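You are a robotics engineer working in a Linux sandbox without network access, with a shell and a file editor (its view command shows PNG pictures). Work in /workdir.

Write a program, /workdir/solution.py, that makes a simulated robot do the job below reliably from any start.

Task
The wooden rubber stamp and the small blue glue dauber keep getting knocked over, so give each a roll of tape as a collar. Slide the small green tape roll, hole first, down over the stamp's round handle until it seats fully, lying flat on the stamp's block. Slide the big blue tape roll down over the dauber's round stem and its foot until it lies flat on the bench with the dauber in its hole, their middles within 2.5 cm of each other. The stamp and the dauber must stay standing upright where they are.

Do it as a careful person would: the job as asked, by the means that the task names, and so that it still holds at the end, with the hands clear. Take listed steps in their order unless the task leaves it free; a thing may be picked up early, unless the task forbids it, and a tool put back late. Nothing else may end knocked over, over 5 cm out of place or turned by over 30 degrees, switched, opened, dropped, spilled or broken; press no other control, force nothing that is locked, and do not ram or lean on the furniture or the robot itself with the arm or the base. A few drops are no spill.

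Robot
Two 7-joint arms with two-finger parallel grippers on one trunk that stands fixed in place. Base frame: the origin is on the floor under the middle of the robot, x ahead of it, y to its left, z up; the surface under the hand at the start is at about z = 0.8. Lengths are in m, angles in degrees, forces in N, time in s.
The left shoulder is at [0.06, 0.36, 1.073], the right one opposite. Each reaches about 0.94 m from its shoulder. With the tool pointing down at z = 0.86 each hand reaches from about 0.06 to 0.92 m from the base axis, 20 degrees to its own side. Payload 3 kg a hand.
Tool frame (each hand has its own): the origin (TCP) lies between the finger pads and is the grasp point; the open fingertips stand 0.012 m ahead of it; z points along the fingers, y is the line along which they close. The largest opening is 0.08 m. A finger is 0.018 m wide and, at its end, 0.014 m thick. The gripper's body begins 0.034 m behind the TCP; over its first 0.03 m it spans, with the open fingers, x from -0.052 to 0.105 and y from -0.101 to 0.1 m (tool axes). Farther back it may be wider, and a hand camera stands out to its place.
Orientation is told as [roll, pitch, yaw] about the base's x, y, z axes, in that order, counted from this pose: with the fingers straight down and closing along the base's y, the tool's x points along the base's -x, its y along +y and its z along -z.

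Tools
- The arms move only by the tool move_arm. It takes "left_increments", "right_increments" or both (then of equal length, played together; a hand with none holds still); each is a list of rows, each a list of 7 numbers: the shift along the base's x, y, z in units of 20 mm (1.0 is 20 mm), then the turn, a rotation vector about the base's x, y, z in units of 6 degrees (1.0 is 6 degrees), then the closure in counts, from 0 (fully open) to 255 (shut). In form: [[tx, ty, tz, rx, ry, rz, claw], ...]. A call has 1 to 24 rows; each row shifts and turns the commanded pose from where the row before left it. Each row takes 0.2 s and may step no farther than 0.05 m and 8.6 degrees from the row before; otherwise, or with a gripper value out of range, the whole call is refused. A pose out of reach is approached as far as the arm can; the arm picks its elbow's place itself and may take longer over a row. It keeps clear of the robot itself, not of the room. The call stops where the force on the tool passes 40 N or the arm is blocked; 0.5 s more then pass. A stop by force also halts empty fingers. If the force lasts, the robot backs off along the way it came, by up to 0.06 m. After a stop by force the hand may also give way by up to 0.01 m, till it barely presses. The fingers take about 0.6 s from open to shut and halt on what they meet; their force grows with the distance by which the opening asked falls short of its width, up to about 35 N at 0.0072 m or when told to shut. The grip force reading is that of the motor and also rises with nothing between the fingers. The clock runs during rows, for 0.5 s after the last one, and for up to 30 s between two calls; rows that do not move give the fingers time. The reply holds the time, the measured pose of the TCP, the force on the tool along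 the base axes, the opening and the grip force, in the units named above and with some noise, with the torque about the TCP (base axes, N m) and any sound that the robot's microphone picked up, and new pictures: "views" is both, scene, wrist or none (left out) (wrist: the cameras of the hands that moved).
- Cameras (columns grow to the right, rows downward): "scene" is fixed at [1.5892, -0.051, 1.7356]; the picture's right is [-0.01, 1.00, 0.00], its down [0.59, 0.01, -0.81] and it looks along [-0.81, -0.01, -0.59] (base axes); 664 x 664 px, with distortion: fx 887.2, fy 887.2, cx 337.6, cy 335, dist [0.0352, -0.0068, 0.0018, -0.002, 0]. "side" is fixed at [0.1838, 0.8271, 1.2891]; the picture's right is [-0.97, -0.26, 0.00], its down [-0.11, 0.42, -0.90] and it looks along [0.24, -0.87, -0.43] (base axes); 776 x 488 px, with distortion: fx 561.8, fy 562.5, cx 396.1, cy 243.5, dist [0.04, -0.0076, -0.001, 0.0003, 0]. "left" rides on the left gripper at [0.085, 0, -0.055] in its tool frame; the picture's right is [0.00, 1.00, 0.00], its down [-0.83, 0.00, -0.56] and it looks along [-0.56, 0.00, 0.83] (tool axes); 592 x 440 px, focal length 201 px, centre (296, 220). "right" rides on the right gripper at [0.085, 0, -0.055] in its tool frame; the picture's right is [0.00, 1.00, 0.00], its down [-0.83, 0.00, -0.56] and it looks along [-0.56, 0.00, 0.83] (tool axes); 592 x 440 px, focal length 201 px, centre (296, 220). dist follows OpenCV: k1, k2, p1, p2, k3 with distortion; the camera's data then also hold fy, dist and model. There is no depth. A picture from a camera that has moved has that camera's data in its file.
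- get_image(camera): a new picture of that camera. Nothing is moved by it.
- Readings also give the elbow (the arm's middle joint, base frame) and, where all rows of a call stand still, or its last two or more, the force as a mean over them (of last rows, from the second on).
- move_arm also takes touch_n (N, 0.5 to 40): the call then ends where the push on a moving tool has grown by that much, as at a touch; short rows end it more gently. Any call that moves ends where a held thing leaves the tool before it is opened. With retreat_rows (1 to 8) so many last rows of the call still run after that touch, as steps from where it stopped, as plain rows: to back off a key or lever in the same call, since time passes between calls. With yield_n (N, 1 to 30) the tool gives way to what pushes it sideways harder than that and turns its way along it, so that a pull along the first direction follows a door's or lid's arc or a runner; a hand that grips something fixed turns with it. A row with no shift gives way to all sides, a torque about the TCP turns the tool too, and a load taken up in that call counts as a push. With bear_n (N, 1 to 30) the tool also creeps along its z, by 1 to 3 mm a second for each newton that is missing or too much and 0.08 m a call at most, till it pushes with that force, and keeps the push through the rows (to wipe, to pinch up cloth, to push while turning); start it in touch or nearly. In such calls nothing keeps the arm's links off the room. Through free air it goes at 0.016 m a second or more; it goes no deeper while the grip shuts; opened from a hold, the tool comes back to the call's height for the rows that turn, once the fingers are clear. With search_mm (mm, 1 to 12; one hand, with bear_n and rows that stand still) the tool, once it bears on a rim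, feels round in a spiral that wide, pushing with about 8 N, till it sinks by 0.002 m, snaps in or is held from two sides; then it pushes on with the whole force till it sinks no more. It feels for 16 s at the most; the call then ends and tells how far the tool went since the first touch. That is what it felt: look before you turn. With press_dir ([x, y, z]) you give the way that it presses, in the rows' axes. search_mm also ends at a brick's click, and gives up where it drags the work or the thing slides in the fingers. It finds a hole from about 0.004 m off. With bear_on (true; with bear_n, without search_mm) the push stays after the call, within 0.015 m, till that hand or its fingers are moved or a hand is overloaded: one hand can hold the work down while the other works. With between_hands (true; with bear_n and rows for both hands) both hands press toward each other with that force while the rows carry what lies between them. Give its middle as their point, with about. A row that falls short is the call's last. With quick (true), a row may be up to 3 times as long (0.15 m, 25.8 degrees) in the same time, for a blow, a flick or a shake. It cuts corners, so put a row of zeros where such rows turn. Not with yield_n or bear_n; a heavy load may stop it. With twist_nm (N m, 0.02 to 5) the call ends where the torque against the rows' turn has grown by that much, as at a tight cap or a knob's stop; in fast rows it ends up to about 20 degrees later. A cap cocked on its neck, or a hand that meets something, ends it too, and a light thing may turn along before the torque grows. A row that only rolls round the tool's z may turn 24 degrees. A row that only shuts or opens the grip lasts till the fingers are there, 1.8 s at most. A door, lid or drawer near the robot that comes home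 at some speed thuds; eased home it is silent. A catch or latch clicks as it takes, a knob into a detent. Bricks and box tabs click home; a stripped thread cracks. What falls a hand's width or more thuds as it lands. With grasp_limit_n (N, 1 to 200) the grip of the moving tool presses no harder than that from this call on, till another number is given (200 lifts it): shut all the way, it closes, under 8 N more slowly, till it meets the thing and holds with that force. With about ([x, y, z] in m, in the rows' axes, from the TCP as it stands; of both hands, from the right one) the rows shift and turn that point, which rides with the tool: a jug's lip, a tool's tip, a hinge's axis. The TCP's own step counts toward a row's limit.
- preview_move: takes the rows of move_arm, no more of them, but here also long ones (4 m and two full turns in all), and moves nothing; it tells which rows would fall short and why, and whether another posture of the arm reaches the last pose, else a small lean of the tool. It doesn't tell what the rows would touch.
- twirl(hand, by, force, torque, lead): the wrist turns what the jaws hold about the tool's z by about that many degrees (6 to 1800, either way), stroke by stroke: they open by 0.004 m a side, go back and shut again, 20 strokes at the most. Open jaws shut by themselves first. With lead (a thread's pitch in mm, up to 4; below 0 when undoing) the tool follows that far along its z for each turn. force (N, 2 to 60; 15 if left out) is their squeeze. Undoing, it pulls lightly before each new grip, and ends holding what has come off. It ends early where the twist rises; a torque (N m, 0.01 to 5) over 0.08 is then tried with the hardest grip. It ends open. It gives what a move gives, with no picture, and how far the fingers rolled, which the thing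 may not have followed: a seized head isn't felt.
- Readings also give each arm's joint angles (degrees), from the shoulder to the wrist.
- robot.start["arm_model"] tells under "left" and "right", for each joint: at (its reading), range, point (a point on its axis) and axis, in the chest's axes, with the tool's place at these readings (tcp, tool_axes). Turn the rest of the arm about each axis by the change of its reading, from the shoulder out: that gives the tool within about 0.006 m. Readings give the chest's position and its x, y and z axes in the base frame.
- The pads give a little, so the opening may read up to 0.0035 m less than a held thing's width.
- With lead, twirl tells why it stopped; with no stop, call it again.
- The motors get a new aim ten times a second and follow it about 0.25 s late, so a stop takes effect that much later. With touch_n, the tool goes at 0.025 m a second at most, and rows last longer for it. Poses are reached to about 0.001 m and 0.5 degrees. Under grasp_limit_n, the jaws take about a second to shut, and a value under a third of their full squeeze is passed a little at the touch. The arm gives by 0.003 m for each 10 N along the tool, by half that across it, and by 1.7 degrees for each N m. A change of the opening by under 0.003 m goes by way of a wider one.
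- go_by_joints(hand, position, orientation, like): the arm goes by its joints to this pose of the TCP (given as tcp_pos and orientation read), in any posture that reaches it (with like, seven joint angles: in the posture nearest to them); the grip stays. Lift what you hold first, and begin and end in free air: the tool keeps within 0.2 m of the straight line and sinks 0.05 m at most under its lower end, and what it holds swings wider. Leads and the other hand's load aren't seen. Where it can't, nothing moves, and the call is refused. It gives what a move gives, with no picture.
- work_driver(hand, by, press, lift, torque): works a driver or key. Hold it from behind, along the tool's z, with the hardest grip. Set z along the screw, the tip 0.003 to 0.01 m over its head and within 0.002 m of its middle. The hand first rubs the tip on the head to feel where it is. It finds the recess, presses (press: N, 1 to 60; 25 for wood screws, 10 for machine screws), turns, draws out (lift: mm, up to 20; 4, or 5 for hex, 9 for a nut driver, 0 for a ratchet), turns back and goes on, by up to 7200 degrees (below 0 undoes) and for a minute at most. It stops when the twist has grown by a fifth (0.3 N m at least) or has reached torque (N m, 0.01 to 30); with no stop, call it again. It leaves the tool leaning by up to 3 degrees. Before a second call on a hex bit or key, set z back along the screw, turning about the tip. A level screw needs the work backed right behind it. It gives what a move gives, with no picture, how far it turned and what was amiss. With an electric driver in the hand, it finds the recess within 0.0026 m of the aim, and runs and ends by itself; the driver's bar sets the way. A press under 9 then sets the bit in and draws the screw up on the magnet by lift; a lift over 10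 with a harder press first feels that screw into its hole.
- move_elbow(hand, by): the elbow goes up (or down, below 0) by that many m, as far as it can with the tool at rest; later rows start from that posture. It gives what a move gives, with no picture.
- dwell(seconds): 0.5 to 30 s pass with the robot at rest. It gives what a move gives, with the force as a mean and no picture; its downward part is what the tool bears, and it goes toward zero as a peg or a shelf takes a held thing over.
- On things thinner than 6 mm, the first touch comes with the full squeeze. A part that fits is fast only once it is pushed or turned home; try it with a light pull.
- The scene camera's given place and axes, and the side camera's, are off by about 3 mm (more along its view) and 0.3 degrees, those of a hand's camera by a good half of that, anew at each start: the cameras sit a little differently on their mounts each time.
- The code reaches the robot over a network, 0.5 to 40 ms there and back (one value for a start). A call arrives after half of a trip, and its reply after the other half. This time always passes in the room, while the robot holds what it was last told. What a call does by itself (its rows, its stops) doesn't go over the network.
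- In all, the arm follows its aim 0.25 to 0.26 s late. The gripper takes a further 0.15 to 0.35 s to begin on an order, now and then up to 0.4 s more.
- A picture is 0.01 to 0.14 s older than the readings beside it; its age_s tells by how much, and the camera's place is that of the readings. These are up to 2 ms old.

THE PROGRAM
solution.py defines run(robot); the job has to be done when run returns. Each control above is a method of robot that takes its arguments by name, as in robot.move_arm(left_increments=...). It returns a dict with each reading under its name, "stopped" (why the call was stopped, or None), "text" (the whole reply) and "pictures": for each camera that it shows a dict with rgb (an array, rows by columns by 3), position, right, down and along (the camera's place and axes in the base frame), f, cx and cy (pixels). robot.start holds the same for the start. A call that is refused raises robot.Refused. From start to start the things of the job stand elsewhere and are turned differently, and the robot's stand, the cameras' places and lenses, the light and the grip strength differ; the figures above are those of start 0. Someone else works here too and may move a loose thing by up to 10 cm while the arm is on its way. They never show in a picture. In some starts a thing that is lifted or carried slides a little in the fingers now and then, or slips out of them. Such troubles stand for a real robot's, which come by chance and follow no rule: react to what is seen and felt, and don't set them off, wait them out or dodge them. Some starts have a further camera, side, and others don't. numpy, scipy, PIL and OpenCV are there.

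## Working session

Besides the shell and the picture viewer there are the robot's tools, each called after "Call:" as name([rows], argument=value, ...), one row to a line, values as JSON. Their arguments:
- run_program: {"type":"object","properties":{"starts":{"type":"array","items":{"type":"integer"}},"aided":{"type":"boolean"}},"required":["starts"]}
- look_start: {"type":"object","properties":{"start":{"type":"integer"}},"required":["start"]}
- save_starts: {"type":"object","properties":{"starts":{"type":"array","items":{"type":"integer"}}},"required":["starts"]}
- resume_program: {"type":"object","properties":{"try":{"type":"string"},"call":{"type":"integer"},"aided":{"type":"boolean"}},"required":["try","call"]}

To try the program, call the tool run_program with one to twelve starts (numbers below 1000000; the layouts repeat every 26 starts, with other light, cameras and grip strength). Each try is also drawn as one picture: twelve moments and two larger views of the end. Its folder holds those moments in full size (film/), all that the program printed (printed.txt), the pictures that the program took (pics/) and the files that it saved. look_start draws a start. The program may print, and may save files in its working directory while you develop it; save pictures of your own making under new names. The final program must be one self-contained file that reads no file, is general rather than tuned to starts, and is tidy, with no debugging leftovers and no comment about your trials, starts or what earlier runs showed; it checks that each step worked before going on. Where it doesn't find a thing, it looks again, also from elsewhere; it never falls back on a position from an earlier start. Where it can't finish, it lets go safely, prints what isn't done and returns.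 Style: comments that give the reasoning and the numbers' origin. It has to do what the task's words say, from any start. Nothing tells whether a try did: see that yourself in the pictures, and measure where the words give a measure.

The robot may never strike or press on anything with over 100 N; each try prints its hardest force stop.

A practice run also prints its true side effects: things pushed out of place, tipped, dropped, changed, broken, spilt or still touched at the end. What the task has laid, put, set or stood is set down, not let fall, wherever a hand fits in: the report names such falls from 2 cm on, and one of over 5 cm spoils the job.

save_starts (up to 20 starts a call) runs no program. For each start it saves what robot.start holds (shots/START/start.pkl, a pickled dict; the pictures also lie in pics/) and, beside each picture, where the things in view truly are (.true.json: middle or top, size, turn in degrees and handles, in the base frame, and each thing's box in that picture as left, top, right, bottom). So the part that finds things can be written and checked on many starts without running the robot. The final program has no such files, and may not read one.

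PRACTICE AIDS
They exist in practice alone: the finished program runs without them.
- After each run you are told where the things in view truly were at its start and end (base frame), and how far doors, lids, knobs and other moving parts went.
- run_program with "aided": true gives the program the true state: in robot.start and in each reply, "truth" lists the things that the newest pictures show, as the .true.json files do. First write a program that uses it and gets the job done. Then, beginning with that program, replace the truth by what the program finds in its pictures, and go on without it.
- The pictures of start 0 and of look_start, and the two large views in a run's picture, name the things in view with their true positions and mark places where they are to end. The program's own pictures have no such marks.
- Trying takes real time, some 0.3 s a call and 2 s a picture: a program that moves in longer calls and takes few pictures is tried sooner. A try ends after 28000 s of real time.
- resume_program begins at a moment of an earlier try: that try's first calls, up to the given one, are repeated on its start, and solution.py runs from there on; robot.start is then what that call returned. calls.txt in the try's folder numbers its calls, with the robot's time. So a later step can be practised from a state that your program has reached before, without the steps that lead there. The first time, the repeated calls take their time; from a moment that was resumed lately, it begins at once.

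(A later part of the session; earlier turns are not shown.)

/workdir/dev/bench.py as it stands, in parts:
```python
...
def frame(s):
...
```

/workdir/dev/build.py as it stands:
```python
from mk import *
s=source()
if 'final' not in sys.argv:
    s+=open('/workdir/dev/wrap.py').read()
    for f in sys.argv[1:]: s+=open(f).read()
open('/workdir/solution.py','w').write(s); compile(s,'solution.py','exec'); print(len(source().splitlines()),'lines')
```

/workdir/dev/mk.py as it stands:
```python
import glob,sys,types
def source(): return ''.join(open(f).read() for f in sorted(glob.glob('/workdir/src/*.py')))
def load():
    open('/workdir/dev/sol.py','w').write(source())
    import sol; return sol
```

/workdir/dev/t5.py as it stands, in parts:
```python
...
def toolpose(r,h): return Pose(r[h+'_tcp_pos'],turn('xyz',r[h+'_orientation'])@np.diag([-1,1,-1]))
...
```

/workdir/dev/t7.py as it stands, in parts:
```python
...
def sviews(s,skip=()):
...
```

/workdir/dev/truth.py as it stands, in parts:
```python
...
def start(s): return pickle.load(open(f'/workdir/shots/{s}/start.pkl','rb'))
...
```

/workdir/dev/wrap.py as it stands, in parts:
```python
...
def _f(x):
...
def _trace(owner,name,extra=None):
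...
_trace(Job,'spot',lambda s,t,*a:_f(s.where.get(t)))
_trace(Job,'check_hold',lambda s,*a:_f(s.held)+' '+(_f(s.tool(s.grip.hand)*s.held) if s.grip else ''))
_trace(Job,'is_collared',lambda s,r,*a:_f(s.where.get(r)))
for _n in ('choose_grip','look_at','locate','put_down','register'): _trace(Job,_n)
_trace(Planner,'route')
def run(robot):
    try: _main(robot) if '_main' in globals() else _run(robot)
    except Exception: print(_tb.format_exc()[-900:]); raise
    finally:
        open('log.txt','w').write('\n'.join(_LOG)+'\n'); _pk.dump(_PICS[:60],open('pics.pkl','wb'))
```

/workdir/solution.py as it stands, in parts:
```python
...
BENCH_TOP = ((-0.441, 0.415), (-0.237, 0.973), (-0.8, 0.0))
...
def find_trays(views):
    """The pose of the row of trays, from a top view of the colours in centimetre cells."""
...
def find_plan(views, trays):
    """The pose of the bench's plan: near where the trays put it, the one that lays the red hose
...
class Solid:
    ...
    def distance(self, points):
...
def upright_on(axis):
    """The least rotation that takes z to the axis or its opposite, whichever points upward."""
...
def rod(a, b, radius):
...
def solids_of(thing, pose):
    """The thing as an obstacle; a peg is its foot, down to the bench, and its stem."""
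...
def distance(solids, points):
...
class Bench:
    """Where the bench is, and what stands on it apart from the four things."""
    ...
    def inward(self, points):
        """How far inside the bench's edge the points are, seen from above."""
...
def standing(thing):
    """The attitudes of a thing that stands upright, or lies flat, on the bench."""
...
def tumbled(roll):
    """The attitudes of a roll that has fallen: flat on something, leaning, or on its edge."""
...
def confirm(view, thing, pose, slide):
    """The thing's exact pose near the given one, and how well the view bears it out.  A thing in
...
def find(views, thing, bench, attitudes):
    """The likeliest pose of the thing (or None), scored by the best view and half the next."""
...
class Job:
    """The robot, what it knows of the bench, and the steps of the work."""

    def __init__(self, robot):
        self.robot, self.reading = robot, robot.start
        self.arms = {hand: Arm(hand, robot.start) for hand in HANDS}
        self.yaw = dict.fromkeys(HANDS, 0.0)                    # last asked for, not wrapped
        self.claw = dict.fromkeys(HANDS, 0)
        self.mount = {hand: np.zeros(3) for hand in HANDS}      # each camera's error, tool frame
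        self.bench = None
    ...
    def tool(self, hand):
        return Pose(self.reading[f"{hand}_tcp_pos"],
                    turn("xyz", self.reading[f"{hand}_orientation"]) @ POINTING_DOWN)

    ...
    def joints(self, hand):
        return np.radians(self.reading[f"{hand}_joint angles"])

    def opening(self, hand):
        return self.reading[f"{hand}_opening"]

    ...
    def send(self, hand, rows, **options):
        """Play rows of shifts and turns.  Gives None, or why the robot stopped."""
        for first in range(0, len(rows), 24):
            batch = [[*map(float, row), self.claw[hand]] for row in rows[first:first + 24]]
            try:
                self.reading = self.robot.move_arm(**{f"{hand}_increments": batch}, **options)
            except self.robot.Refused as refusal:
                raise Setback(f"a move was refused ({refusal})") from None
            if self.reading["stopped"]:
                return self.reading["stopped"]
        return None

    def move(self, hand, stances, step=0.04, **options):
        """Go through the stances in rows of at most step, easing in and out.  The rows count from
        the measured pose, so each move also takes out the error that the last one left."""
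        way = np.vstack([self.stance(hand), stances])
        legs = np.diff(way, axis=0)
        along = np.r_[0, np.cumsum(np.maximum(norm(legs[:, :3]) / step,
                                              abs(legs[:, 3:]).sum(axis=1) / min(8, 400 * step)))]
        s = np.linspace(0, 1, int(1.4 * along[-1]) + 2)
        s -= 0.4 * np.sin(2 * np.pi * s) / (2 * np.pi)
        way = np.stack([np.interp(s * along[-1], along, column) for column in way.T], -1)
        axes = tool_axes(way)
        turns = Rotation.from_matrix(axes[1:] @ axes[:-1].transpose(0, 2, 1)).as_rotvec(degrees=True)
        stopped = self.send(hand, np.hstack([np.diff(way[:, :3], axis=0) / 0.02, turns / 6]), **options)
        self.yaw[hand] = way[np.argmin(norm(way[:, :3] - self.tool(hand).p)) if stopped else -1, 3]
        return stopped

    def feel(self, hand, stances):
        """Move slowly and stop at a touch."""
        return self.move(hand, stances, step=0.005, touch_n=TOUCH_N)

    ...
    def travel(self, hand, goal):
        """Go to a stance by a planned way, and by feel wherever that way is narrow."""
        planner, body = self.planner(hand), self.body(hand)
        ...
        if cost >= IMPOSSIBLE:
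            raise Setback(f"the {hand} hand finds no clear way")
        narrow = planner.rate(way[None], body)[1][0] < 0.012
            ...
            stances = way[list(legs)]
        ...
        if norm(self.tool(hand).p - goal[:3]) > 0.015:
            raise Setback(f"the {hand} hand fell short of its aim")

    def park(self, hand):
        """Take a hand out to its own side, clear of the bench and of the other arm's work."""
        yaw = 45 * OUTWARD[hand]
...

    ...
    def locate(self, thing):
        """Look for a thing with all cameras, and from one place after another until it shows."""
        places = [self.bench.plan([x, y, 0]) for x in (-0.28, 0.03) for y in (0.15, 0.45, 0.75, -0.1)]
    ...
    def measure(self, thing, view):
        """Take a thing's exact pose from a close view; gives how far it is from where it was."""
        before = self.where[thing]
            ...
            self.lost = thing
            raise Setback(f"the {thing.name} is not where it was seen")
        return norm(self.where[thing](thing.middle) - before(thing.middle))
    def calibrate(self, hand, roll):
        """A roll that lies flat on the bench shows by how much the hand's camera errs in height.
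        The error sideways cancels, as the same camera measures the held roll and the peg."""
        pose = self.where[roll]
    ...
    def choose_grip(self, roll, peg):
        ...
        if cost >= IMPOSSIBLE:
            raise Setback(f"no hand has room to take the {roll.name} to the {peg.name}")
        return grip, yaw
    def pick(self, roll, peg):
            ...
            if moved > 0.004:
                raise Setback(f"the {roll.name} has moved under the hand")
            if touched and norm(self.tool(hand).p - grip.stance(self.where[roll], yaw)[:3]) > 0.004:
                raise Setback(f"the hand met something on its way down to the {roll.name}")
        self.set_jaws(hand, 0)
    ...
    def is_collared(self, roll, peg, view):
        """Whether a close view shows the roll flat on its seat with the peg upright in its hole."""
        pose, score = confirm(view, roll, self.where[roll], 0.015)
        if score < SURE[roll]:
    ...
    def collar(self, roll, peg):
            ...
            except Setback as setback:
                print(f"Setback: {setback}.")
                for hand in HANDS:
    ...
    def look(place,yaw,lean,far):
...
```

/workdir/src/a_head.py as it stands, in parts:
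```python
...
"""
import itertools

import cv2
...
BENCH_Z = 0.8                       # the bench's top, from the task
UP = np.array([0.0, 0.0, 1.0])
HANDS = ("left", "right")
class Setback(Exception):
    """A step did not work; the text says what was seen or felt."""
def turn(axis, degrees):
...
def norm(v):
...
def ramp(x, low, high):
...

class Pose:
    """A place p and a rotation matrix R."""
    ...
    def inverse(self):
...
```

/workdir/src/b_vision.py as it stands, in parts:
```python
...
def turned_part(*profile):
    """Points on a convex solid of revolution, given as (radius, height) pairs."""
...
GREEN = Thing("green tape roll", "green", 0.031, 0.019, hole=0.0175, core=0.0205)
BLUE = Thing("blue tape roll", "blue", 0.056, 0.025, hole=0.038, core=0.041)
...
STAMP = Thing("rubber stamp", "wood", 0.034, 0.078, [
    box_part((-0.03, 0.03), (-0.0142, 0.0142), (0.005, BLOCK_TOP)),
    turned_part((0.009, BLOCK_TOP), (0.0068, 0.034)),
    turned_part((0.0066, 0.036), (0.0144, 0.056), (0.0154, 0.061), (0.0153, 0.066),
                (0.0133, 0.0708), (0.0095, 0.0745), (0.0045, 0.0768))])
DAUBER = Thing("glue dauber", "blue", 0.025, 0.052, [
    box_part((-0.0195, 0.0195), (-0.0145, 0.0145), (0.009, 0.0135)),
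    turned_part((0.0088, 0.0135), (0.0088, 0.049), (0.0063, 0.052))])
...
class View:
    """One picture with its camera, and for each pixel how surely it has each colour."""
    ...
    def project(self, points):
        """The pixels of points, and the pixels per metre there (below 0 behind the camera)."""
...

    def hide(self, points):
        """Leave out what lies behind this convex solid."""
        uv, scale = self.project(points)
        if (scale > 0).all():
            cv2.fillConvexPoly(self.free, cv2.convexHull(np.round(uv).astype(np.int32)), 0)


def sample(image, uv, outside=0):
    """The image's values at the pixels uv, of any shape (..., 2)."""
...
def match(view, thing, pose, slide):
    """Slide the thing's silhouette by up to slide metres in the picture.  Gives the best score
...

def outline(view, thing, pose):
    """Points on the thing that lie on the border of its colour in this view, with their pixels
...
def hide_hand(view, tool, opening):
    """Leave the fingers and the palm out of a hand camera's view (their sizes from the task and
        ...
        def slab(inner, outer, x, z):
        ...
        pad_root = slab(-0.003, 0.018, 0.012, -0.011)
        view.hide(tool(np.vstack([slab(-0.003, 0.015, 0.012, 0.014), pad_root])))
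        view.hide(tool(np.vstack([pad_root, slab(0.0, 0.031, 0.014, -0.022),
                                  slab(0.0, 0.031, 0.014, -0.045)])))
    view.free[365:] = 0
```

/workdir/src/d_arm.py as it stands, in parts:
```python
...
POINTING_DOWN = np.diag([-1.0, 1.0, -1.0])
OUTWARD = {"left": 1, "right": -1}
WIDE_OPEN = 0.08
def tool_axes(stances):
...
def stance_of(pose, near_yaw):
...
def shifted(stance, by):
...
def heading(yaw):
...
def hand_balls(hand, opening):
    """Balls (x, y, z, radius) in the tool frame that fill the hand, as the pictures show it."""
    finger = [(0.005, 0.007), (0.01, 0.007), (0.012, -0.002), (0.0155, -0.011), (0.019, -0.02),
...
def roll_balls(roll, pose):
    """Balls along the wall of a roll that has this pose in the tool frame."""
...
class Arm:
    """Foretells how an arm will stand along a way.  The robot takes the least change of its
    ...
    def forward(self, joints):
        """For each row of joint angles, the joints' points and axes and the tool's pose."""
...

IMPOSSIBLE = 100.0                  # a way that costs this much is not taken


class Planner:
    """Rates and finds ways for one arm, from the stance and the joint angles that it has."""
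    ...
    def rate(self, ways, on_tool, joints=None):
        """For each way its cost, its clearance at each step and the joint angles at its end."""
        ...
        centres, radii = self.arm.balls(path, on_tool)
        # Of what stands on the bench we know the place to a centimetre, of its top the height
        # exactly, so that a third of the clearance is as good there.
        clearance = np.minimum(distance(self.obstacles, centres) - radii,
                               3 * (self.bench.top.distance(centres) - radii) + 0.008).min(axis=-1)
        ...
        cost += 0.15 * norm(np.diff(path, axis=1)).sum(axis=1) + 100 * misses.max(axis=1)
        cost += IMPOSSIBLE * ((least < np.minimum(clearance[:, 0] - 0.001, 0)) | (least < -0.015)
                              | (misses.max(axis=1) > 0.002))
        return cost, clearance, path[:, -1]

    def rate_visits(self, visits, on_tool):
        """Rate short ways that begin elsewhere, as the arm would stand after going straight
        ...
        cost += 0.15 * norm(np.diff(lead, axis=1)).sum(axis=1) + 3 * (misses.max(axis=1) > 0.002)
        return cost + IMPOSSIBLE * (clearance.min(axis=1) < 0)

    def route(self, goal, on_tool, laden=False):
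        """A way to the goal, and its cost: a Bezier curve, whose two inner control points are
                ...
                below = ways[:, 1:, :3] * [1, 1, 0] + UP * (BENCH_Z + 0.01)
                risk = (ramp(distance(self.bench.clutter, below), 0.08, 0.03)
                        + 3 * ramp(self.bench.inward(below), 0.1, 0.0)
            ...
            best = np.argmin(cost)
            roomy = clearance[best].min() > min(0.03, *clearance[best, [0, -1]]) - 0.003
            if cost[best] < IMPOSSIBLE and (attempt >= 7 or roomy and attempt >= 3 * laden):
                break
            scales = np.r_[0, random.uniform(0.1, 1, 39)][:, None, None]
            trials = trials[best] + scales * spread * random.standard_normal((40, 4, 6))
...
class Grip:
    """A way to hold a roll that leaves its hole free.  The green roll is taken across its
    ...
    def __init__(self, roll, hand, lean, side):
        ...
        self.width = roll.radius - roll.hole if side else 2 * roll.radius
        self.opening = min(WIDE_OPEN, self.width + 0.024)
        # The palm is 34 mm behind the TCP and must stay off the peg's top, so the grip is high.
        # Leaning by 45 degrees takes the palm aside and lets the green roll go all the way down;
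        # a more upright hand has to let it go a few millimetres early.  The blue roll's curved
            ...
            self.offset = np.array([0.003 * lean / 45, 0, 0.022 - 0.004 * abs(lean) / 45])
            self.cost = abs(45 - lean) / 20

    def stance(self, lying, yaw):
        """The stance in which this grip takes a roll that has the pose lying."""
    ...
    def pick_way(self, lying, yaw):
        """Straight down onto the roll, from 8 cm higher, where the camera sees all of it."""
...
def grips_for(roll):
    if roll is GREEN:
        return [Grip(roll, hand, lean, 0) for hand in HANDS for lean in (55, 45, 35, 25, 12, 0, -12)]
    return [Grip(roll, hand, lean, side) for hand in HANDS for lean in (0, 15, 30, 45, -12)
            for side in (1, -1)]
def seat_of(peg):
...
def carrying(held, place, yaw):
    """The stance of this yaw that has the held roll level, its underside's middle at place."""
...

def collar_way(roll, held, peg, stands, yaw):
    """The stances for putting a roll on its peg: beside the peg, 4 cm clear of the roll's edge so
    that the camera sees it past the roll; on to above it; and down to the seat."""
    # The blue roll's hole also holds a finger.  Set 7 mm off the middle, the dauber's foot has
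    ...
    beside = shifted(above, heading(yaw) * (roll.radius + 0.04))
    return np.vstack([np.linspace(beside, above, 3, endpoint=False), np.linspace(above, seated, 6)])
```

```bash
cd /workdir && cp -r src src_v1 && python3 - <<'EOF'
import re
def sub(path, old, new):
    s=open(path).read(); assert s.count(old)==1,(path,old,s.count(old)); open(path,'w').write(s.replace(old,new))
sub('src/a_head.py','import itertools\n','import copy\nimport itertools\n')
sub('src/b_vision.py','''    def hide(self, points):
        """Leave out what lies behind this convex solid."""
        uv, scale = self.project(points)
        if (scale > 0).all():
            cv2.fillConvexPoly(self.free, cv2.convexHull(np.round(uv).astype(np.int32)), 0)
''','''    def cover(self, points):
        """The pixels that a convex solid covers."""
        uv, scale = self.project(points)
        mask = np.zeros_like(self.free)
        if (scale > 0).all():
            cv2.fillConvexPoly(mask, cv2.convexHull(np.round(uv).astype(np.int32)), 1)
        return mask

    def past(self, thing, pose):
        """This view without what a roll's wall, or a peg's stem, hides (and 1.5 mm around it)."""
        hidden = self.cover(pose(thing.parts[-1]))
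        if thing.hole:
            hidden -= np.minimum(*[self.cover(pose(turned_part((thing.hole, z))))
                                   for z in (0, thing.height)]) * hidden
        margin = 1 + 2 * int(np.ceil(0.0015 * abs(self.project(pose(thing.middle))[1])))
        view = copy.copy(self)
        view.free = self.free * (1 - cv2.dilate(hidden, np.ones((margin, margin))))
        return view
''')
sub('src/b_vision.py','''        view.hide(tool(np.vstack([slab(-0.003, 0.015, 0.012, 0.014), pad_root])))
        view.hide(tool(np.vstack([pad_root, slab(0.0, 0.031, 0.014, -0.022),
                                  slab(0.0, 0.031, 0.014, -0.045)])))
''','''        tip = np.vstack([slab(-0.003, 0.015, 0.012, 0.014), pad_root])
        back = np.vstack([pad_root, slab(0, 0.031, 0.014, -0.022), slab(0, 0.031, 0.014, -0.045)])
        view.free *= (1 - view.cover(tool(tip))) * (1 - view.cover(tool(back)))
''')
sub('src/b_vision.py','''def outline(view''','''def glimpse(view, thing, pose):
    """Whether a thing of which little may be in view has its colour wherever it should show."""
    inner = np.vstack([0.6 * part + 0.4 * part.mean(axis=0) for part in thing.parts])
    uv = view.project(pose(inner))[0]
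    colour = sample(view.colour[thing.colour], uv)[sample(view.free, uv) > 0.99]
    return colour.mean() if len(colour) > 10 else 1.0


def outline(view''')
# planner
sub('src/d_arm.py','''        cost += IMPOSSIBLE * ((least < np.minimum(clearance[:, 0] - 0.001, 0)) | (least < -0.015)
                              | (misses.max(axis=1) > 0.002))
        return cost, clearance, path[:, -1]
''','''        cost += 40 * ramp(least, PLAN_ERROR, -PLAN_ERROR)
        # A way that begins too close to something may lead away from it, but no closer.
        blocked = least < np.clip(clearance[:, 0] - 0.001, -0.02, -PLAN_ERROR)
        return cost + IMPOSSIBLE * (blocked | (misses.max(axis=1) > 0.002)), clearance, path[:, -1]
''')
sub('src/d_arm.py','''        return cost + IMPOSSIBLE * (clearance.min(axis=1) < 0)
''','''        return cost + IMPOSSIBLE * (clearance.min(axis=1) < -PLAN_ERROR)
''')
sub('src/d_arm.py','''is not taken
''','''is not taken
PLAN_ERROR = 0.005                  # by so much the bench's plan may be off, once it is found
''')
sub('src/d_arm.py','''        # Of what stands on the bench we know the place to a centimetre, of its top the height
        # exactly, so that a third of the clearance is as good there.
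''','''        # The height of the bench's top is known exactly, so a third of the clearance does there.
''')
sub('src/d_arm.py','''ramp(distance(self.bench.clutter, below), 0.08, 0.03)''','''ramp(distance(self.obstacles, below), 0.08, 0.03)''')
sub('src/d_arm.py','''            roomy = clearance[best].min() > min(0.03, *clearance[best, [0, -1]]) - 0.003
            if cost[best] < IMPOSSIBLE and (attempt >= 7 or roomy and attempt >= 3 * laden):
                break
''','''            # Good enough is as much room as at its ends or 3 cm, after a long search half that.
            enough = min(0.03 if attempt < 7 else 0.015, *clearance[best, [0, -1]]) - 0.003
            if cost[best] < IMPOSSIBLE and clearance[best].min() > enough and attempt >= 3 * laden:
                break
''')
sub('src/d_arm.py','''        self.opening = min(WIDE_OPEN, self.width + 0.024)
''','''        self.opening = min(WIDE_OPEN, self.width + 0.024)
        self.loose = self.width + 0.008             # to let go: the fingers don't reach the peg
''')
sub('src/d_arm.py','''            self.cost = abs(45 - lean) / 20
''','''            self.cost = abs(45 - lean) / 20
        self.early = 0.009 if not side and lean < 35 else 0.0
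''')
sub('src/d_arm.py','''        return [Grip(roll, hand, lean, 0) for hand in HANDS for lean in (55, 45, 35, 25, 12, 0, -12)]''',
'''        return [Grip(roll, hand, lean, 0) for hand in HANDS
                for lean in (55, 45, 40, 35, 25, 12, 0, -12)]''')
sub('src/d_arm.py','''def collar_way(roll, held, peg, stands, yaw):''','''def collar_way(roll, held, peg, stands, yaw, gap):''')
sub('src/d_arm.py','''on to above it; and down to the seat."""''','''on to above it; and down to gap above the seat."""''')
sub('src/d_arm.py','''    return np.vstack([np.linspace(beside, above, 3, endpoint=False), np.linspace(above, seated, 6)])''',
'''    return np.vstack([np.linspace(beside, above, 3, endpoint=False),
                      np.linspace(above, shifted(seated, gap * UP), 7)])''')
EOF
cat > src/e_job.py <<'EOF'

# ---------------------------------------------------------------------------------------------
# The job
# ---------------------------------------------------------------------------------------------

TOUCH_N = 3                         # six times the force reading's noise
SURE = {GREEN: 0.4, BLUE: 0.4, STAMP: 0.55, DAUBER: 0.55}      # least score; see confirm
# Where the hand doesn't fit in all the way, a roll has to slide the last bit by itself.  These
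# are the gaps that are considered, with their costs; at 32 mm it is just past the stamp's knob.
GAP_COSTS = {0.0: 0, 0.015: 4, 0.024: 9, 0.032: 12}
ATTEMPTS = 12


class Job:
    """The robot, what it knows of the bench, and the steps of the work."""

    def __init__(self, robot):
        self.robot, self.reading = robot, robot.start
        self.arms = {hand: Arm(hand, robot.start) for hand in HANDS}
        self.yaw = dict.fromkeys(HANDS, 0.0)                    # last asked for, not wrapped
        self.claw = dict.fromkeys(HANDS, 0)
        self.mount = {hand: np.zeros(3) for hand in HANDS}      # each camera's error, tool frame
        self.came_from = {}                                     # a lowered hand's height before
        self.bench = None
        self.where = {}                                         # each thing's pose, as last seen
        self.missing = set(SURE)                                # things to be looked for anew
        self.grip = self.held = None                            # while a roll is in a hand

    # ----- moving

    def tool(self, hand):
        return Pose(self.reading[f"{hand}_tcp_pos"],
                    turn("xyz", self.reading[f"{hand}_orientation"]) @ POINTING_DOWN)

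    def stance(self, hand):
        return stance_of(self.tool(hand), self.yaw[hand])

    def joints(self, hand):
        return np.radians(self.reading[f"{hand}_joint angles"])

    def opening(self, hand):
        return self.reading[f"{hand}_opening"]

    def laden(self, hand):
        return self.grip is not None and self.grip.hand == hand

    def load(self):
        """The pose of the roll that is being carried."""
        return self.tool(self.grip.hand) * self.held

    def body(self, hand):
        balls = hand_balls(hand, self.opening(hand))
        if self.laden(hand):
            balls = np.vstack([balls, roll_balls(self.grip.roll, self.held)])
        return balls

    def planner(self, hand, without=(), other_arm=True):
        obstacles = [rod(arm.shoulder - 0.4 * UP, arm.shoulder + 0.09 * UP, 0.11)
                     for arm in self.arms.values()]
        for thing, pose in self.where.items():
            if thing in without or self.grip and thing is self.grip.roll:
                continue
            obstacles += solids_of(thing, pose)
        if other_arm:
            other = other_than(hand)
            points = self.arms[other].forward(self.joints(other)[None])[0][0]
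            obstacles += [rod(a, b, 0.11) for a, b in (
                points[[0, 3]], points[[3, 4]], self.tool(other)([0.015 * UP, -0.27 * UP]))]
        return Planner(self.arms[hand], self.stance(hand), self.joints(hand), self.bench, obstacles)

    def send(self, hand, rows, **options):
        """Play rows of shifts and turns.  Gives None, or why the robot stopped."""
        for first in range(0, len(rows), 24):
            batch = [[*map(float, row), self.claw[hand]] for row in rows[first:first + 24]]
            try:
                self.reading = self.robot.move_arm(**{f"{hand}_increments": batch}, **options)
            except self.robot.Refused as refusal:
                raise Setback(f"a move was refused ({refusal})") from None
            if self.reading["stopped"]:
                return self.reading["stopped"]
        return None

    def move(self, hand, stances, step=0.04, **options):
        """Go through the stances in rows of at most step, easing in and out.  The rows count from
        the measured pose, so each move also takes out the error that the last one left."""
        way = np.vstack([self.stance(hand), stances])
        legs = np.diff(way, axis=0)
        along = np.r_[0, np.cumsum(np.maximum(norm(legs[:, :3]) / step,
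                                              abs(legs[:, 3:]).sum(axis=1) / min(8, 400 * step)))]
        s = np.linspace(0, 1, int(1.4 * along[-1]) + 2)
        s -= 0.4 * np.sin(2 * np.pi * s) / (2 * np.pi)
        way = np.stack([np.interp(s * along[-1], along, column) for column in way.T], -1)
        axes = tool_axes(way)
        turns = Rotation.from_matrix(axes[1:] @ axes[:-1].transpose(0, 2, 1))
        rows = np.hstack([np.diff(way[:, :3], axis=0) / 0.02, turns.as_rotvec(degrees=True) / 6])
        stopped = self.send(hand, rows, **options)
        self.yaw[hand] = way[np.argmin(norm(way[:, :3] - self.tool(hand).p)) if stopped else -1, 3]
        if stopped:
            self.reading = self.robot.dwell(seconds=1)      # emptied fingers take that long to shut
        self.feel_hold()
        return stopped

    def feel(self, hand, stances):
        """Move slowly and stop at a touch."""
        return self.move(hand, stances, step=0.005, touch_n=TOUCH_N)

    def set_jaws(self, hand, opening):
        self.claw[hand] = round(255 * (1 - opening / WIDE_OPEN))
        self.send(hand, np.zeros((3, 6)))

    def feel_hold(self):
        """Notice a roll that has slipped out, by the fingers having shut further.  They are opened
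        at once, since they may have shut on the peg."""
        grip = self.grip
        if grip and self.opening(grip.hand) < 0.7 * grip.width:
            self.where[grip.roll] = Pose([*self.load().p[:2], BENCH_Z])
            self.missing.add(grip.roll)
            self.grip = None
            self.set_jaws(grip.hand, grip.loose)
            raise Setback(f"the {grip.roll.name} has slipped out of the fingers")

    def lower(self, hand, stance):
        """Go down to a stance by feel; rise undoes it."""
        self.came_from.setdefault(hand, self.tool(hand).p[2])
        return self.feel(hand, [stance])

    def rise(self, hand):
        """Take a lowered hand straight up again, the one way that is known to be clear."""
        if hand in self.came_from:
            by = self.came_from[hand] - self.tool(hand).p[2]
            stopped = self.move(hand, [shifted(self.stance(hand), by * UP)], 0.005,
                                touch_n=3 * TOUCH_N)
            del self.came_from[hand]
            if stopped:
                raise Setback(f"the {hand} hand met something on its way up")

    def travel(self, hand, goal):
        """Go to a stance by a planned way, and by feel wherever that way is narrow."""
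        self.rise(hand)
        planner, body = self.planner(hand), self.body(hand)
        way, cost = planner.route(goal, body, self.laden(hand))
        if cost >= IMPOSSIBLE:
            raise Setback(f"the {hand} hand finds no clear way")
        narrow = planner.rate(way[None], body)[1][0] < 0.015
        for slow, legs in itertools.groupby(range(1, len(way)), lambda i: any(narrow[i - 1:i + 1])):
            stances = way[list(legs)]
            if self.feel(hand, stances) if slow else self.move(hand, stances):
                raise Setback(f"the {hand} hand was stopped on its way")
        if norm(self.tool(hand).p - goal[:3]) > 0.015:
            raise Setback(f"the {hand} hand fell short of its aim")

    def park(self, hand):
        """Take a hand out to its own side, clear of the bench and of the other arm's work."""
        yaw = 45 * OUTWARD[hand]
        goal = np.r_[self.arms[hand].shoulder + 0.36 * heading(yaw) + 0.03 * UP, yaw, 0, 0]
        if norm(self.tool(hand).p - goal[:3]) > 0.02:
            self.travel(hand, goal)

    # ----- looking

    def view(self, camera, picture=None):
        view = View(camera, picture or self.robot.get_image(camera=camera)["pictures"][camera])
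        if camera in HANDS:
            hide_hand(view, self.tool(camera), self.opening(camera))
            view.origin += self.tool(camera).R @ self.mount[camera]
        return view

    def views(self):
        views = [self.view(camera) for camera in self.robot.start["pictures"]]
        return [view.past(self.grip.roll, self.load()) for view in views] if self.grip else views

    def survey(self):
        """Find the bench, and whichever things show.  If the arms hide too much of the bench, they
        draw back and up, through air that they already fill, and it is looked for again."""
        views = [self.view(*entry) for entry in self.robot.start["pictures"].items()]
        for _ in range(3):
            trays, score = find_trays(views)
            if score > 0.22:                        # they score 0.3 to 0.5 in plain view
                plan, score = find_plan(views, trays)
                if score > 0.8:                     # most of the hose, in one view at least
                    break
            for hand, arm in self.arms.items():
                back = (arm.shoulder - self.tool(hand).p) * [0.2, 0.2, 0] + 0.04 * UP
                self.feel(hand, [shifted(self.stance(hand), back)])
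            views = self.views()
        else:
            raise Setback("the bench is not to be made out")
        self.bench = Bench(plan, trays)
        for thing in SURE:
            self.spot(thing, views, standing(thing))

    def spot(self, thing, views, attitudes):
        pose, score = find(views, thing, self.bench, attitudes)
        if score >= SURE[thing]:
            self.where[thing] = pose
            self.missing.discard(thing)
        return score >= SURE[thing]

    def look_at(self, place):
        """Bring a hand's camera over a place, with the place in the middle of its picture and the
        fingers higher than the pegs.  Tells which hand it is, or None if none gets there."""
        options = []
        for hand in HANDS:
            stances = []
            for yaw, lean, far in itertools.product(self.arms[hand].yaws(place, 30), (0, 20, 45),
                                                    (0.24, 0.3, 0.38)):
                stance = np.r_[place, yaw, 0, lean]
                aim = np.array([0.085, 0, -0.055]) + far * np.array([-0.56, 0, 0.83])
                stances.append((shifted(stance, -tool_axes(stance) @ aim), far))
            costs = self.planner(hand, other_arm=False).rate_visits(
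                [(stance, stance) for stance, _ in stances], self.body(hand))
            options += [(cost + 20 * far, hand, at) for cost, (at, far) in zip(costs, stances)]
        cost, hand, stance = cheapest(options)
        if cost >= IMPOSSIBLE:
            return None
        self.park(other_than(hand))
        self.travel(hand, stance)
        return hand

    def locate(self, thing):
        """Look for a thing with all cameras, and from one place after another until it shows."""
        places = [self.bench.plan([x, y, 0]) for x in (-0.28, 0.03)
                  for y in (0.15, 0.45, 0.75, -0.1)]
        if thing in self.where:
            last = np.r_[self.where[thing].p[:2], BENCH_Z]
            places = [last] + sorted(places, key=lambda place: norm(place - last))
        for place in [None] + places:
            if place is not None:
                self.put_down()
                if not self.look_at(place):
                    continue
            views = self.views()
            if (self.spot(thing, views, standing(thing))
                    or thing.hole and self.spot(thing, views, tumbled(thing))):
                return True
        return False

    def measure(self, thing, view):
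        """Take a thing's exact pose from a close view; gives how far it is from where it was."""
        before = self.where[thing]
        pose, score = confirm(view, thing, before, 0.015)
        if score > 0.7:
            self.where[thing] = pose
        elif not self.spot(thing, [view], standing(thing) + [(before.R, before(thing.middle)[2])]):
            self.missing.add(thing)
            raise Setback(f"the {thing.name} is not where it was seen")
        return norm(self.where[thing](thing.middle) - before(thing.middle))

    def calibrate(self, hand, roll):
        """A roll that lies flat on the bench shows by how much the hand's camera errs in height.
        The error sideways cancels, as the same camera measures the held roll and the peg."""
        pose = self.where[roll]
        error = UP * (BENCH_Z - pose.p[2])
        if pose.tilt < 3 and norm(error) < 0.009:
            self.mount[hand] += error @ self.tool(hand).R
            self.where[roll] = Pose(pose.p + error)
        else:
            R = upright_on(pose.R[:, 2])
            self.where[roll] = Pose(pose(roll.middle) - R @ roll.middle, R)

    def see_hold(self):
        """Measure how the roll now sits in the fingers.  Gives the view past the roll."""
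        hand, roll = self.grip.hand, self.grip.roll
        view = self.view(hand)
        pose, score = confirm(view, roll, self.load(), 0.015)
        if score < SURE[roll]:
            self.put_down()
            raise Setback(f"the {roll.name} no longer sat in the fingers as it was taken")
        self.held = self.tool(hand).inverse() * pose
        return view.past(roll, pose)

    # ----- choosing

    def best_collar_way(self, grip, held, peg, yaws):
        """The cost, the yaw and the gap with which the grip best brings its roll onto the peg."""
        planner = self.planner(grip.hand, [grip.roll, peg], other_arm=False)
        best = (np.inf, None, None)
        for gap, extra in GAP_COSTS.items():
            if extra < best[0]:
                gap = max(gap, grip.early)
                ways = [collar_way(grip.roll, held, peg, self.where[peg], yaw, gap) for yaw in yaws]
                costs = extra + planner.rate_visits(ways, hand_balls(grip.hand, grip.loose))
                best = cheapest([best, (costs.min(), yaws[np.argmin(costs)], gap)])
        return best

    def pick_costs(self, grip, yaws):
        return self.planner(grip.hand, [grip.roll], other_arm=False).rate_visits(
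            [grip.pick_way(self.where[grip.roll], yaw) for yaw in yaws],
            hand_balls(grip.hand, grip.opening))

    def choose_grip(self, roll, peg):
        """The hand, grip and yaw with the most room, both at the roll and later at the peg.  A grip
        that has no room at the peg still serves to bring the roll to a freer place."""
        options = []
        for grip in grips_for(roll):
            arm = self.arms[grip.hand]
            yaws = arm.yaws(self.where[roll].p, 15)
            costs = self.pick_costs(grip, yaws)
            if costs.min() < IMPOSSIBLE:
                later = self.best_collar_way(grip, grip.held(), peg, arm.yaws(self.where[peg].p, 5))
                options.append((grip.cost + costs.min() + min(later[0], IMPOSSIBLE),
                                grip, yaws[np.argmin(costs)], costs.min()))
        if not options:
            self.missing.add(roll)
            raise Setback(f"no hand has room to take the {roll.name}")
        return cheapest(options)[1:]

    # ----- the steps

    def pick(self, roll, peg):
        grip, yaw, cost = self.choose_grip(roll, peg)
        hand = grip.hand
        self.park(other_than(hand))
        self.rise(hand)
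        self.set_jaws(hand, grip.opening)
        self.travel(hand, grip.pick_way(self.where[roll], yaw)[0])
        moved = self.measure(roll, self.view(hand))
        self.calibrate(hand, roll)
        if moved > 0.02 or self.pick_costs(grip, [yaw])[0] > cost + 3:
            raise Setback(f"the {roll.name} lies {1000 * moved:.0f} mm from where it was seen")
        # Down in two stages, the first of which ends with the fingertips just above the roll;
        # after each, the roll has to be where it was.
        for height in (0.025, 0.0):
            touched = self.lower(hand, shifted(grip.stance(self.where[roll], yaw), height * UP))
            moved = self.measure(roll, self.view(hand))
            self.calibrate(hand, roll)
            if moved > 0.004:
                raise Setback(f"the {roll.name} has moved under the hand")
            if touched and norm(self.tool(hand).p - grip.stance(self.where[roll], yaw)[:3]) > 0.004:
                raise Setback(f"the hand met something on its way down to the {roll.name}")
        self.set_jaws(hand, 0)
        width = self.opening(hand)
        if abs(width - grip.width) > 0.007:
            self.set_jaws(hand, grip.opening)
            raise Setback(f"the fingers shut to {1000 * width:.0f} mm, not on the {roll.name}")
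        self.grip, self.held = grip, self.tool(hand).inverse() * self.where[roll]
        self.rise(hand)

    def put_on(self, peg):
        grip, hand, roll = self.grip, self.grip.hand, self.grip.roll

        def plan(yaws):
            cost, yaw, gap = self.best_collar_way(grip, self.held, peg, yaws)
            if cost >= IMPOSSIBLE:
                self.put_down()
                raise Setback(f"this grip leaves the hand no room over the {peg.name}")
            return yaw, gap

        def way_to(height):
            return collar_way(roll, self.held, peg, self.where[peg], yaw, height)

        self.rise(hand)
        self.see_hold()
        yaw, gap = plan(self.arms[hand].yaws(self.where[peg].p, 3))
        self.travel(hand, way_to(gap)[0])
        moved = self.measure(peg, self.see_hold())
        if moved > 0.02:
            raise Setback(f"the {peg.name} stands {1000 * moved:.0f} mm from where it was seen")
        yaw, gap = plan(yaw + np.arange(-10, 11, 2))
        if self.feel(hand, way_to(gap)[:4]):
            raise Setback(f"the hand met something above the {peg.name}")
        # The knob leaves 2 mm all round in the green roll's hole, which is also what the arm may
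        # miss a long move by.  So the roll goes over the peg's top in short moves, each aimed anew
        # from a picture, and after that down to 4 mm past its seat, to be stopped by the touch.
        top = peg.height - seat_of(peg)
        for height in (top + 0.005, top - 0.003, top - 0.01, gap or -0.004):
            if height >= top - 0.01 and glimpse(self.see_hold(), peg, self.where[peg]) < 0.5:
                raise Setback(f"the {peg.name} does not show under the roll")
            if self.lower(hand, way_to(height)[-1]):
                break
        left = self.load().p[2] - BENCH_Z - seat_of(peg)
        if left > max(gap + 0.008, 0.018):
            raise Setback(f"the {roll.name} stopped {1000 * left:.0f} mm above its seat")
        self.let_go(BENCH_Z + seat_of(peg))

    def let_go(self, level):
        """Release the roll, which then lies at this level, and leave straight upward."""
        self.where[self.grip.roll] = Pose([*self.load().p[:2], level])
        grip, self.grip = self.grip, None
        self.set_jaws(grip.hand, grip.loose)
        self.rise(grip.hand)

    def put_down(self):
        """If a roll is in a hand, lay it on bare bench, as near as can be to where it was taken."""
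        if not self.grip:
            return
        hand, roll = self.grip.hand, self.grip.roll
        planner = self.planner(hand)
        grid = itertools.product(*[np.arange(*span, 0.04) for span in BENCH_TOP[:2]], [0])
        places = self.bench.plan(list(grid))
        room = np.minimum(distance(planner.obstacles, places), self.bench.inward(places))
        appeal = 4 * np.minimum(room - roll.radius, 0.06) - norm(places - self.where[roll].p)
        lows = [(extra, carrying(held, place, yaw)) for place in places[np.argsort(-appeal)[:8]]
                for yaw in self.arms[hand].yaws(place, 30)
                for held, extra in ((self.held, 0), (self.grip.held(), 10))]
        ways = [np.linspace(shifted(low, 0.08 * UP), low, 6) for _, low in lows]
        costs = planner.rate_visits(ways, hand_balls(hand, self.grip.loose))
        way = ways[np.argmin(costs + [extra for extra, _ in lows])]
        self.travel(hand, way[0])
        self.lower(hand, shifted(way[-1], -0.004 * UP))
        self.let_go(BENCH_Z)

    def is_collared(self, roll, peg):
        """Whether a close view shows the roll flat on its seat with the peg upright in its hole.
        If the hand that is already there doesn't see that, it looks once more from elsewhere."""
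        place = self.where[peg].p
        if norm((self.where[roll].p - place)[:2]) > roll.radius:
            return False
        near = [hand for hand in HANDS if norm(self.tool(hand).p - place) < 0.14]
        for hand in near + [None]:
            view = self.view(hand or self.look_at(place) or "scene")
            peg_score, stands, _ = match(view, peg, self.where[peg], 0.012)
            lies, score = confirm(view.past(peg, stands), roll, self.where[roll], 0.015)
            if score >= SURE[roll]:
                self.where[roll] = lies
                # Caught on the dauber's foot, the blue roll's rim would rise 7 mm over its middle.
                if (peg_score > 0.35 and norm((lies.p - stands.p)[:2]) < min(0.022, roll.hole)
                        and roll.radius * np.radians(lies.tilt) < 0.0045
                        and abs(lies.p[2] - BENCH_Z - seat_of(peg)) < 0.012):
                    return True
        if score < SURE[roll]:
            self.missing.add(roll)
            raise Setback(f"the {roll.name} is not where it was laid")
        return False

    def is_undisturbed(self, thing, views):
        return any(match(view, thing, self.where[thing], 0.008)[0] > 0.35 for view in views)

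    def collar(self, roll, peg):
        """Work at one collar till it is seen to be on; tells whether it is."""
        for _ in range(ATTEMPTS):
            try:
                for thing in (peg, roll):
                    if thing in self.missing and not self.locate(thing):
                        print(f"The {thing.name} is not to be found, or not upright.")
                        return False
                if not self.grip:
                    if self.is_collared(roll, peg):
                        return True
                    self.pick(roll, peg)
                self.put_on(peg)
            except Setback as setback:
                print(f"Setback: {setback}.")
        self.insist(self.put_down)
        return False

    def insist(self, step, *arguments):
        """Try a step up to three times; tells whether it worked."""
        for _ in range(3):
            try:
                step(*arguments)
                return True
            except Setback as setback:
                print(f"Setback: {setback}.")
        return False

    def clear_hands(self):
        for hand in HANDS:
            self.insist(self.park, hand)


def run(robot):
    job = Job(robot)
    done = dict.fromkeys([(GREEN, STAMP), (BLUE, DAUBER)], False)
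    if job.insist(job.survey):
        for pair in done:
            done[pair] = not job.grip and job.collar(*pair)
        job.clear_hands()
        # With the hands clear, both collars must still show; else they get a close look.
        views = job.views()
        for pair in done:
            if done[pair] and not all(job.is_undisturbed(thing, views) for thing in pair):
                done[pair] = not job.grip and job.collar(*pair)
        job.clear_hands()
    for (roll, peg), worked in done.items():
        print(f"{'Done' if worked else 'NOT DONE'}: the {roll.name} around the {peg.name}.")
EOF
python3 - <<'EOF'
def sub(path, old, new):
    s=open(path).read(); assert s.count(old)==1,(path,old,s.count(old)); open(path,'w').write(s.replace(old,new))
sub('/workdir/src/a_head.py','''class Pose:''','''def cheapest(options):
    """Of tuples that begin with their cost, the one with the least."""
    return min(options, key=lambda option: option[0])


def other_than(hand):
    return HANDS[hand == "left"]


class Pose:''')
sub('/workdir/dev/wrap.py',"_trace(Job,'check_hold'","_trace(Job,'see_hold'")
sub('/workdir/dev/wrap.py',"_trace(Planner,'route')","""_trace(Planner,'route')
import sys as _sy
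def _tf(name,callers):
    f=globals()[name]
    def g(*a,**k):
        r=f(*a,**k); c=_sy._getframe(1).f_code.co_name
        if c in callers: _LOG.append(f"         .{name} {_f(a[0]) if isinstance(a[0],View) else ''} {_f(a[1]) if len(a)>1 and isinstance(a[1],Thing) else ''} {_f(r)}")
        return r
    globals()[name]=g
_C=('measure','see_hold','is_collared','put_on','survey','spot','<genexpr>','pick','resurvey')
for _n in ('confirm','match','glimpse','find','find_trays','find_plan'): _tf(_n,_C)
_ob=Job.best_collar_way
def _bcw(s,*a):
    r=_ob(s,*a)
    if s.grip: _LOG.append('         .plan '+_f(r))
    return r
Job.best_collar_way=_bcw
_os=Job.send
def _send(s,*a,**k):
    r=_os(s,*a,**k)
    if r and 'as much as was asked' not in r or 'sound' in s.reading['text'] or 'heard' in s.reading['text']: _LOG.append('   !! '+str(r)+' '+str({k:v for k,v in s.reading.items() if k not in ('pictures','text','stopped') and not k.startswith(('left','right','chest'))}))
    return r
Job.send=_send""")
EOF
tail -c 200 src/d_arm.py | cat -A | tail -4; python3 dev/build.py; python3 -m pyflakes solution.py 2>/dev/null | head
cat > dev/z10.py <<'EOF'
from t7 import *
for s in range(26):
    st=start(s); R,o=frame(s); tr,_=find_trays(sviews(s)); B=Bench(Pose(o,R),tr); out=[]
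    for h in HANDS:
        A=Arm(h,st); yaw=45*OUTWARD[h]; goal=np.r_[A.shoulder+.36*heading(yaw)+.03*UP,yaw,0,0]
        pl=Planner(A,stance_of(toolpose(st,h),0),np.radians(st[h+'_joint angles']),B,[]); b=hand_balls(h,.08)
        w,c=pl.route(goal,b); cl=pl.rate(w[None],b)[1][0]; out+=[round(c,1),round(cl[0]*1e3),round(cl.min()*1e3),round(cl[-1]*1e3)]
    print(s,*out,end=' | ')
EOF
cd dev; export OMP_NUM_THREADS=1 OPENBLAS_NUM_THREADS=1; python3 z10.py
```

```text
    return np.vstack([np.linspace(beside, above, 3, endpoint=False),$
                      np.linspace(above, shifted(seated, gap * UP), 7)])$
$
$
1331 lines
0 1.4 197 197 368 0.6 162 127 129 | 1 1.7 179 179 366 0.5 197 129 129 | 2 0.9 270 270 365 1.2 216 133 133 | 3 1.1 271 271 371 1.0 161 118 133 | 4 1.4 274 274 366 1.0 179 146 157 | 5 0.9 348 348 428 1.0 212 212 244 | 6 1.4 265 265 404 0.7 138 131 180 | 7 1.5 208 208 363 0.7 149 115 157 | 8 1.3 281 280 393 0.9 179 161 180 | 9 0.9 235 235 377 1.2 169 150 157 | 10 1.3 194 194 399 0.8 124 100 180 | 11 0.9 265 265 307 1.6 125 22 22 | 12 1.0 256 256 337 1.1 133 103 108 | 13 1.1 221 221 369 0.9 154 141 157 | 14 1.6 287 287 366 0.7 141 112 133 | 15 1.2 237 237 434 0.9 241 225 244 | 16 1.2 304 288 320 0.3 803 780 780 | 17 1.4 406 406 418 0.8 304 219 219 | 18 0.8 266 266 335 1.2 95 31 70 | 19 1.7 302 302 388 0.5 180 170 173 | 20 1.4 311 311 389 0.8 233 172 172 | 21 1.4 301 301 425 0.7 227 199 199 | 22 1.1 282 282 366 1.0 79 79 133 | 23 1.2 240 240 400 1.2 197 192 200 | 24 1.2 223 223 371 1.1 187 127 133 | 25 1.5 231 231 432 0.9 176 176 219 | 
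```

```bash
cd /workdir/dev; export OMP_NUM_THREADS=1 OPENBLAS_NUM_THREADS=1; sed -i 's/yaw=45\*/yaw=65*/; s/+.36\*heading/+.33*heading/; s/out+=\[round(c,1),round(cl\[0\]\*1e3),/out+=[round(c,1),/' z10.py; python3 z10.py; sed -i '1d' ../src/e_job.py; head -3 ../src/e_job.py
```

```text
0 1.7 197 455 0.9 155 192 | 1 2.0 179 452 0.8 179 193 | 2 1.2 270 445 1.5 197 221 | 3 1.4 271 458 1.3 161 221 | 4 1.7 274 453 1.3 179 225 | 5 1.2 348 517 1.3 212 324 | 6 1.7 265 493 1.0 136 271 | 7 1.8 208 449 1.0 126 225 | 8 1.6 281 479 1.2 179 271 | 9 1.2 235 465 1.5 169 225 | 10 1.6 194 488 1.1 106 271 | 11 1.2 265 365 1.4 92 121 | 12 1.2 256 418 1.3 133 176 | 13 1.4 221 456 1.2 154 225 | 14 1.8 287 451 0.9 128 220 | 15 1.5 237 524 1.2 241 324 | 16 1.5 304 389 0.5 803 837 | 17 1.6 406 509 1.1 284 285 | 18 1.1 266 403 1.5 77 179 | 19 1.9 302 478 0.8 180 238 | 20 1.7 311 479 1.1 233 238 | 21 1.7 301 515 1.0 227 260 | 22 1.4 282 453 1.3 79 221 | 23 1.5 240 490 1.5 197 274 | 24 1.5 223 455 1.4 181 221 | 25 1.8 231 524 1.2 176 286 | # ---------------------------------------------------------------------------------------------
# The job
# ---------------------------------------------------------------------------------------------
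```

```bash
cd /workdir; sed -i 's/yaw = 45 \* OUTWARD\[hand\]/yaw = 65 * OUTWARD[hand]/; s/shoulder + 0.36 \* heading/shoulder + 0.33 * heading/' src/e_job.py; python3 dev/build.py
```

```text
1330 lines
```

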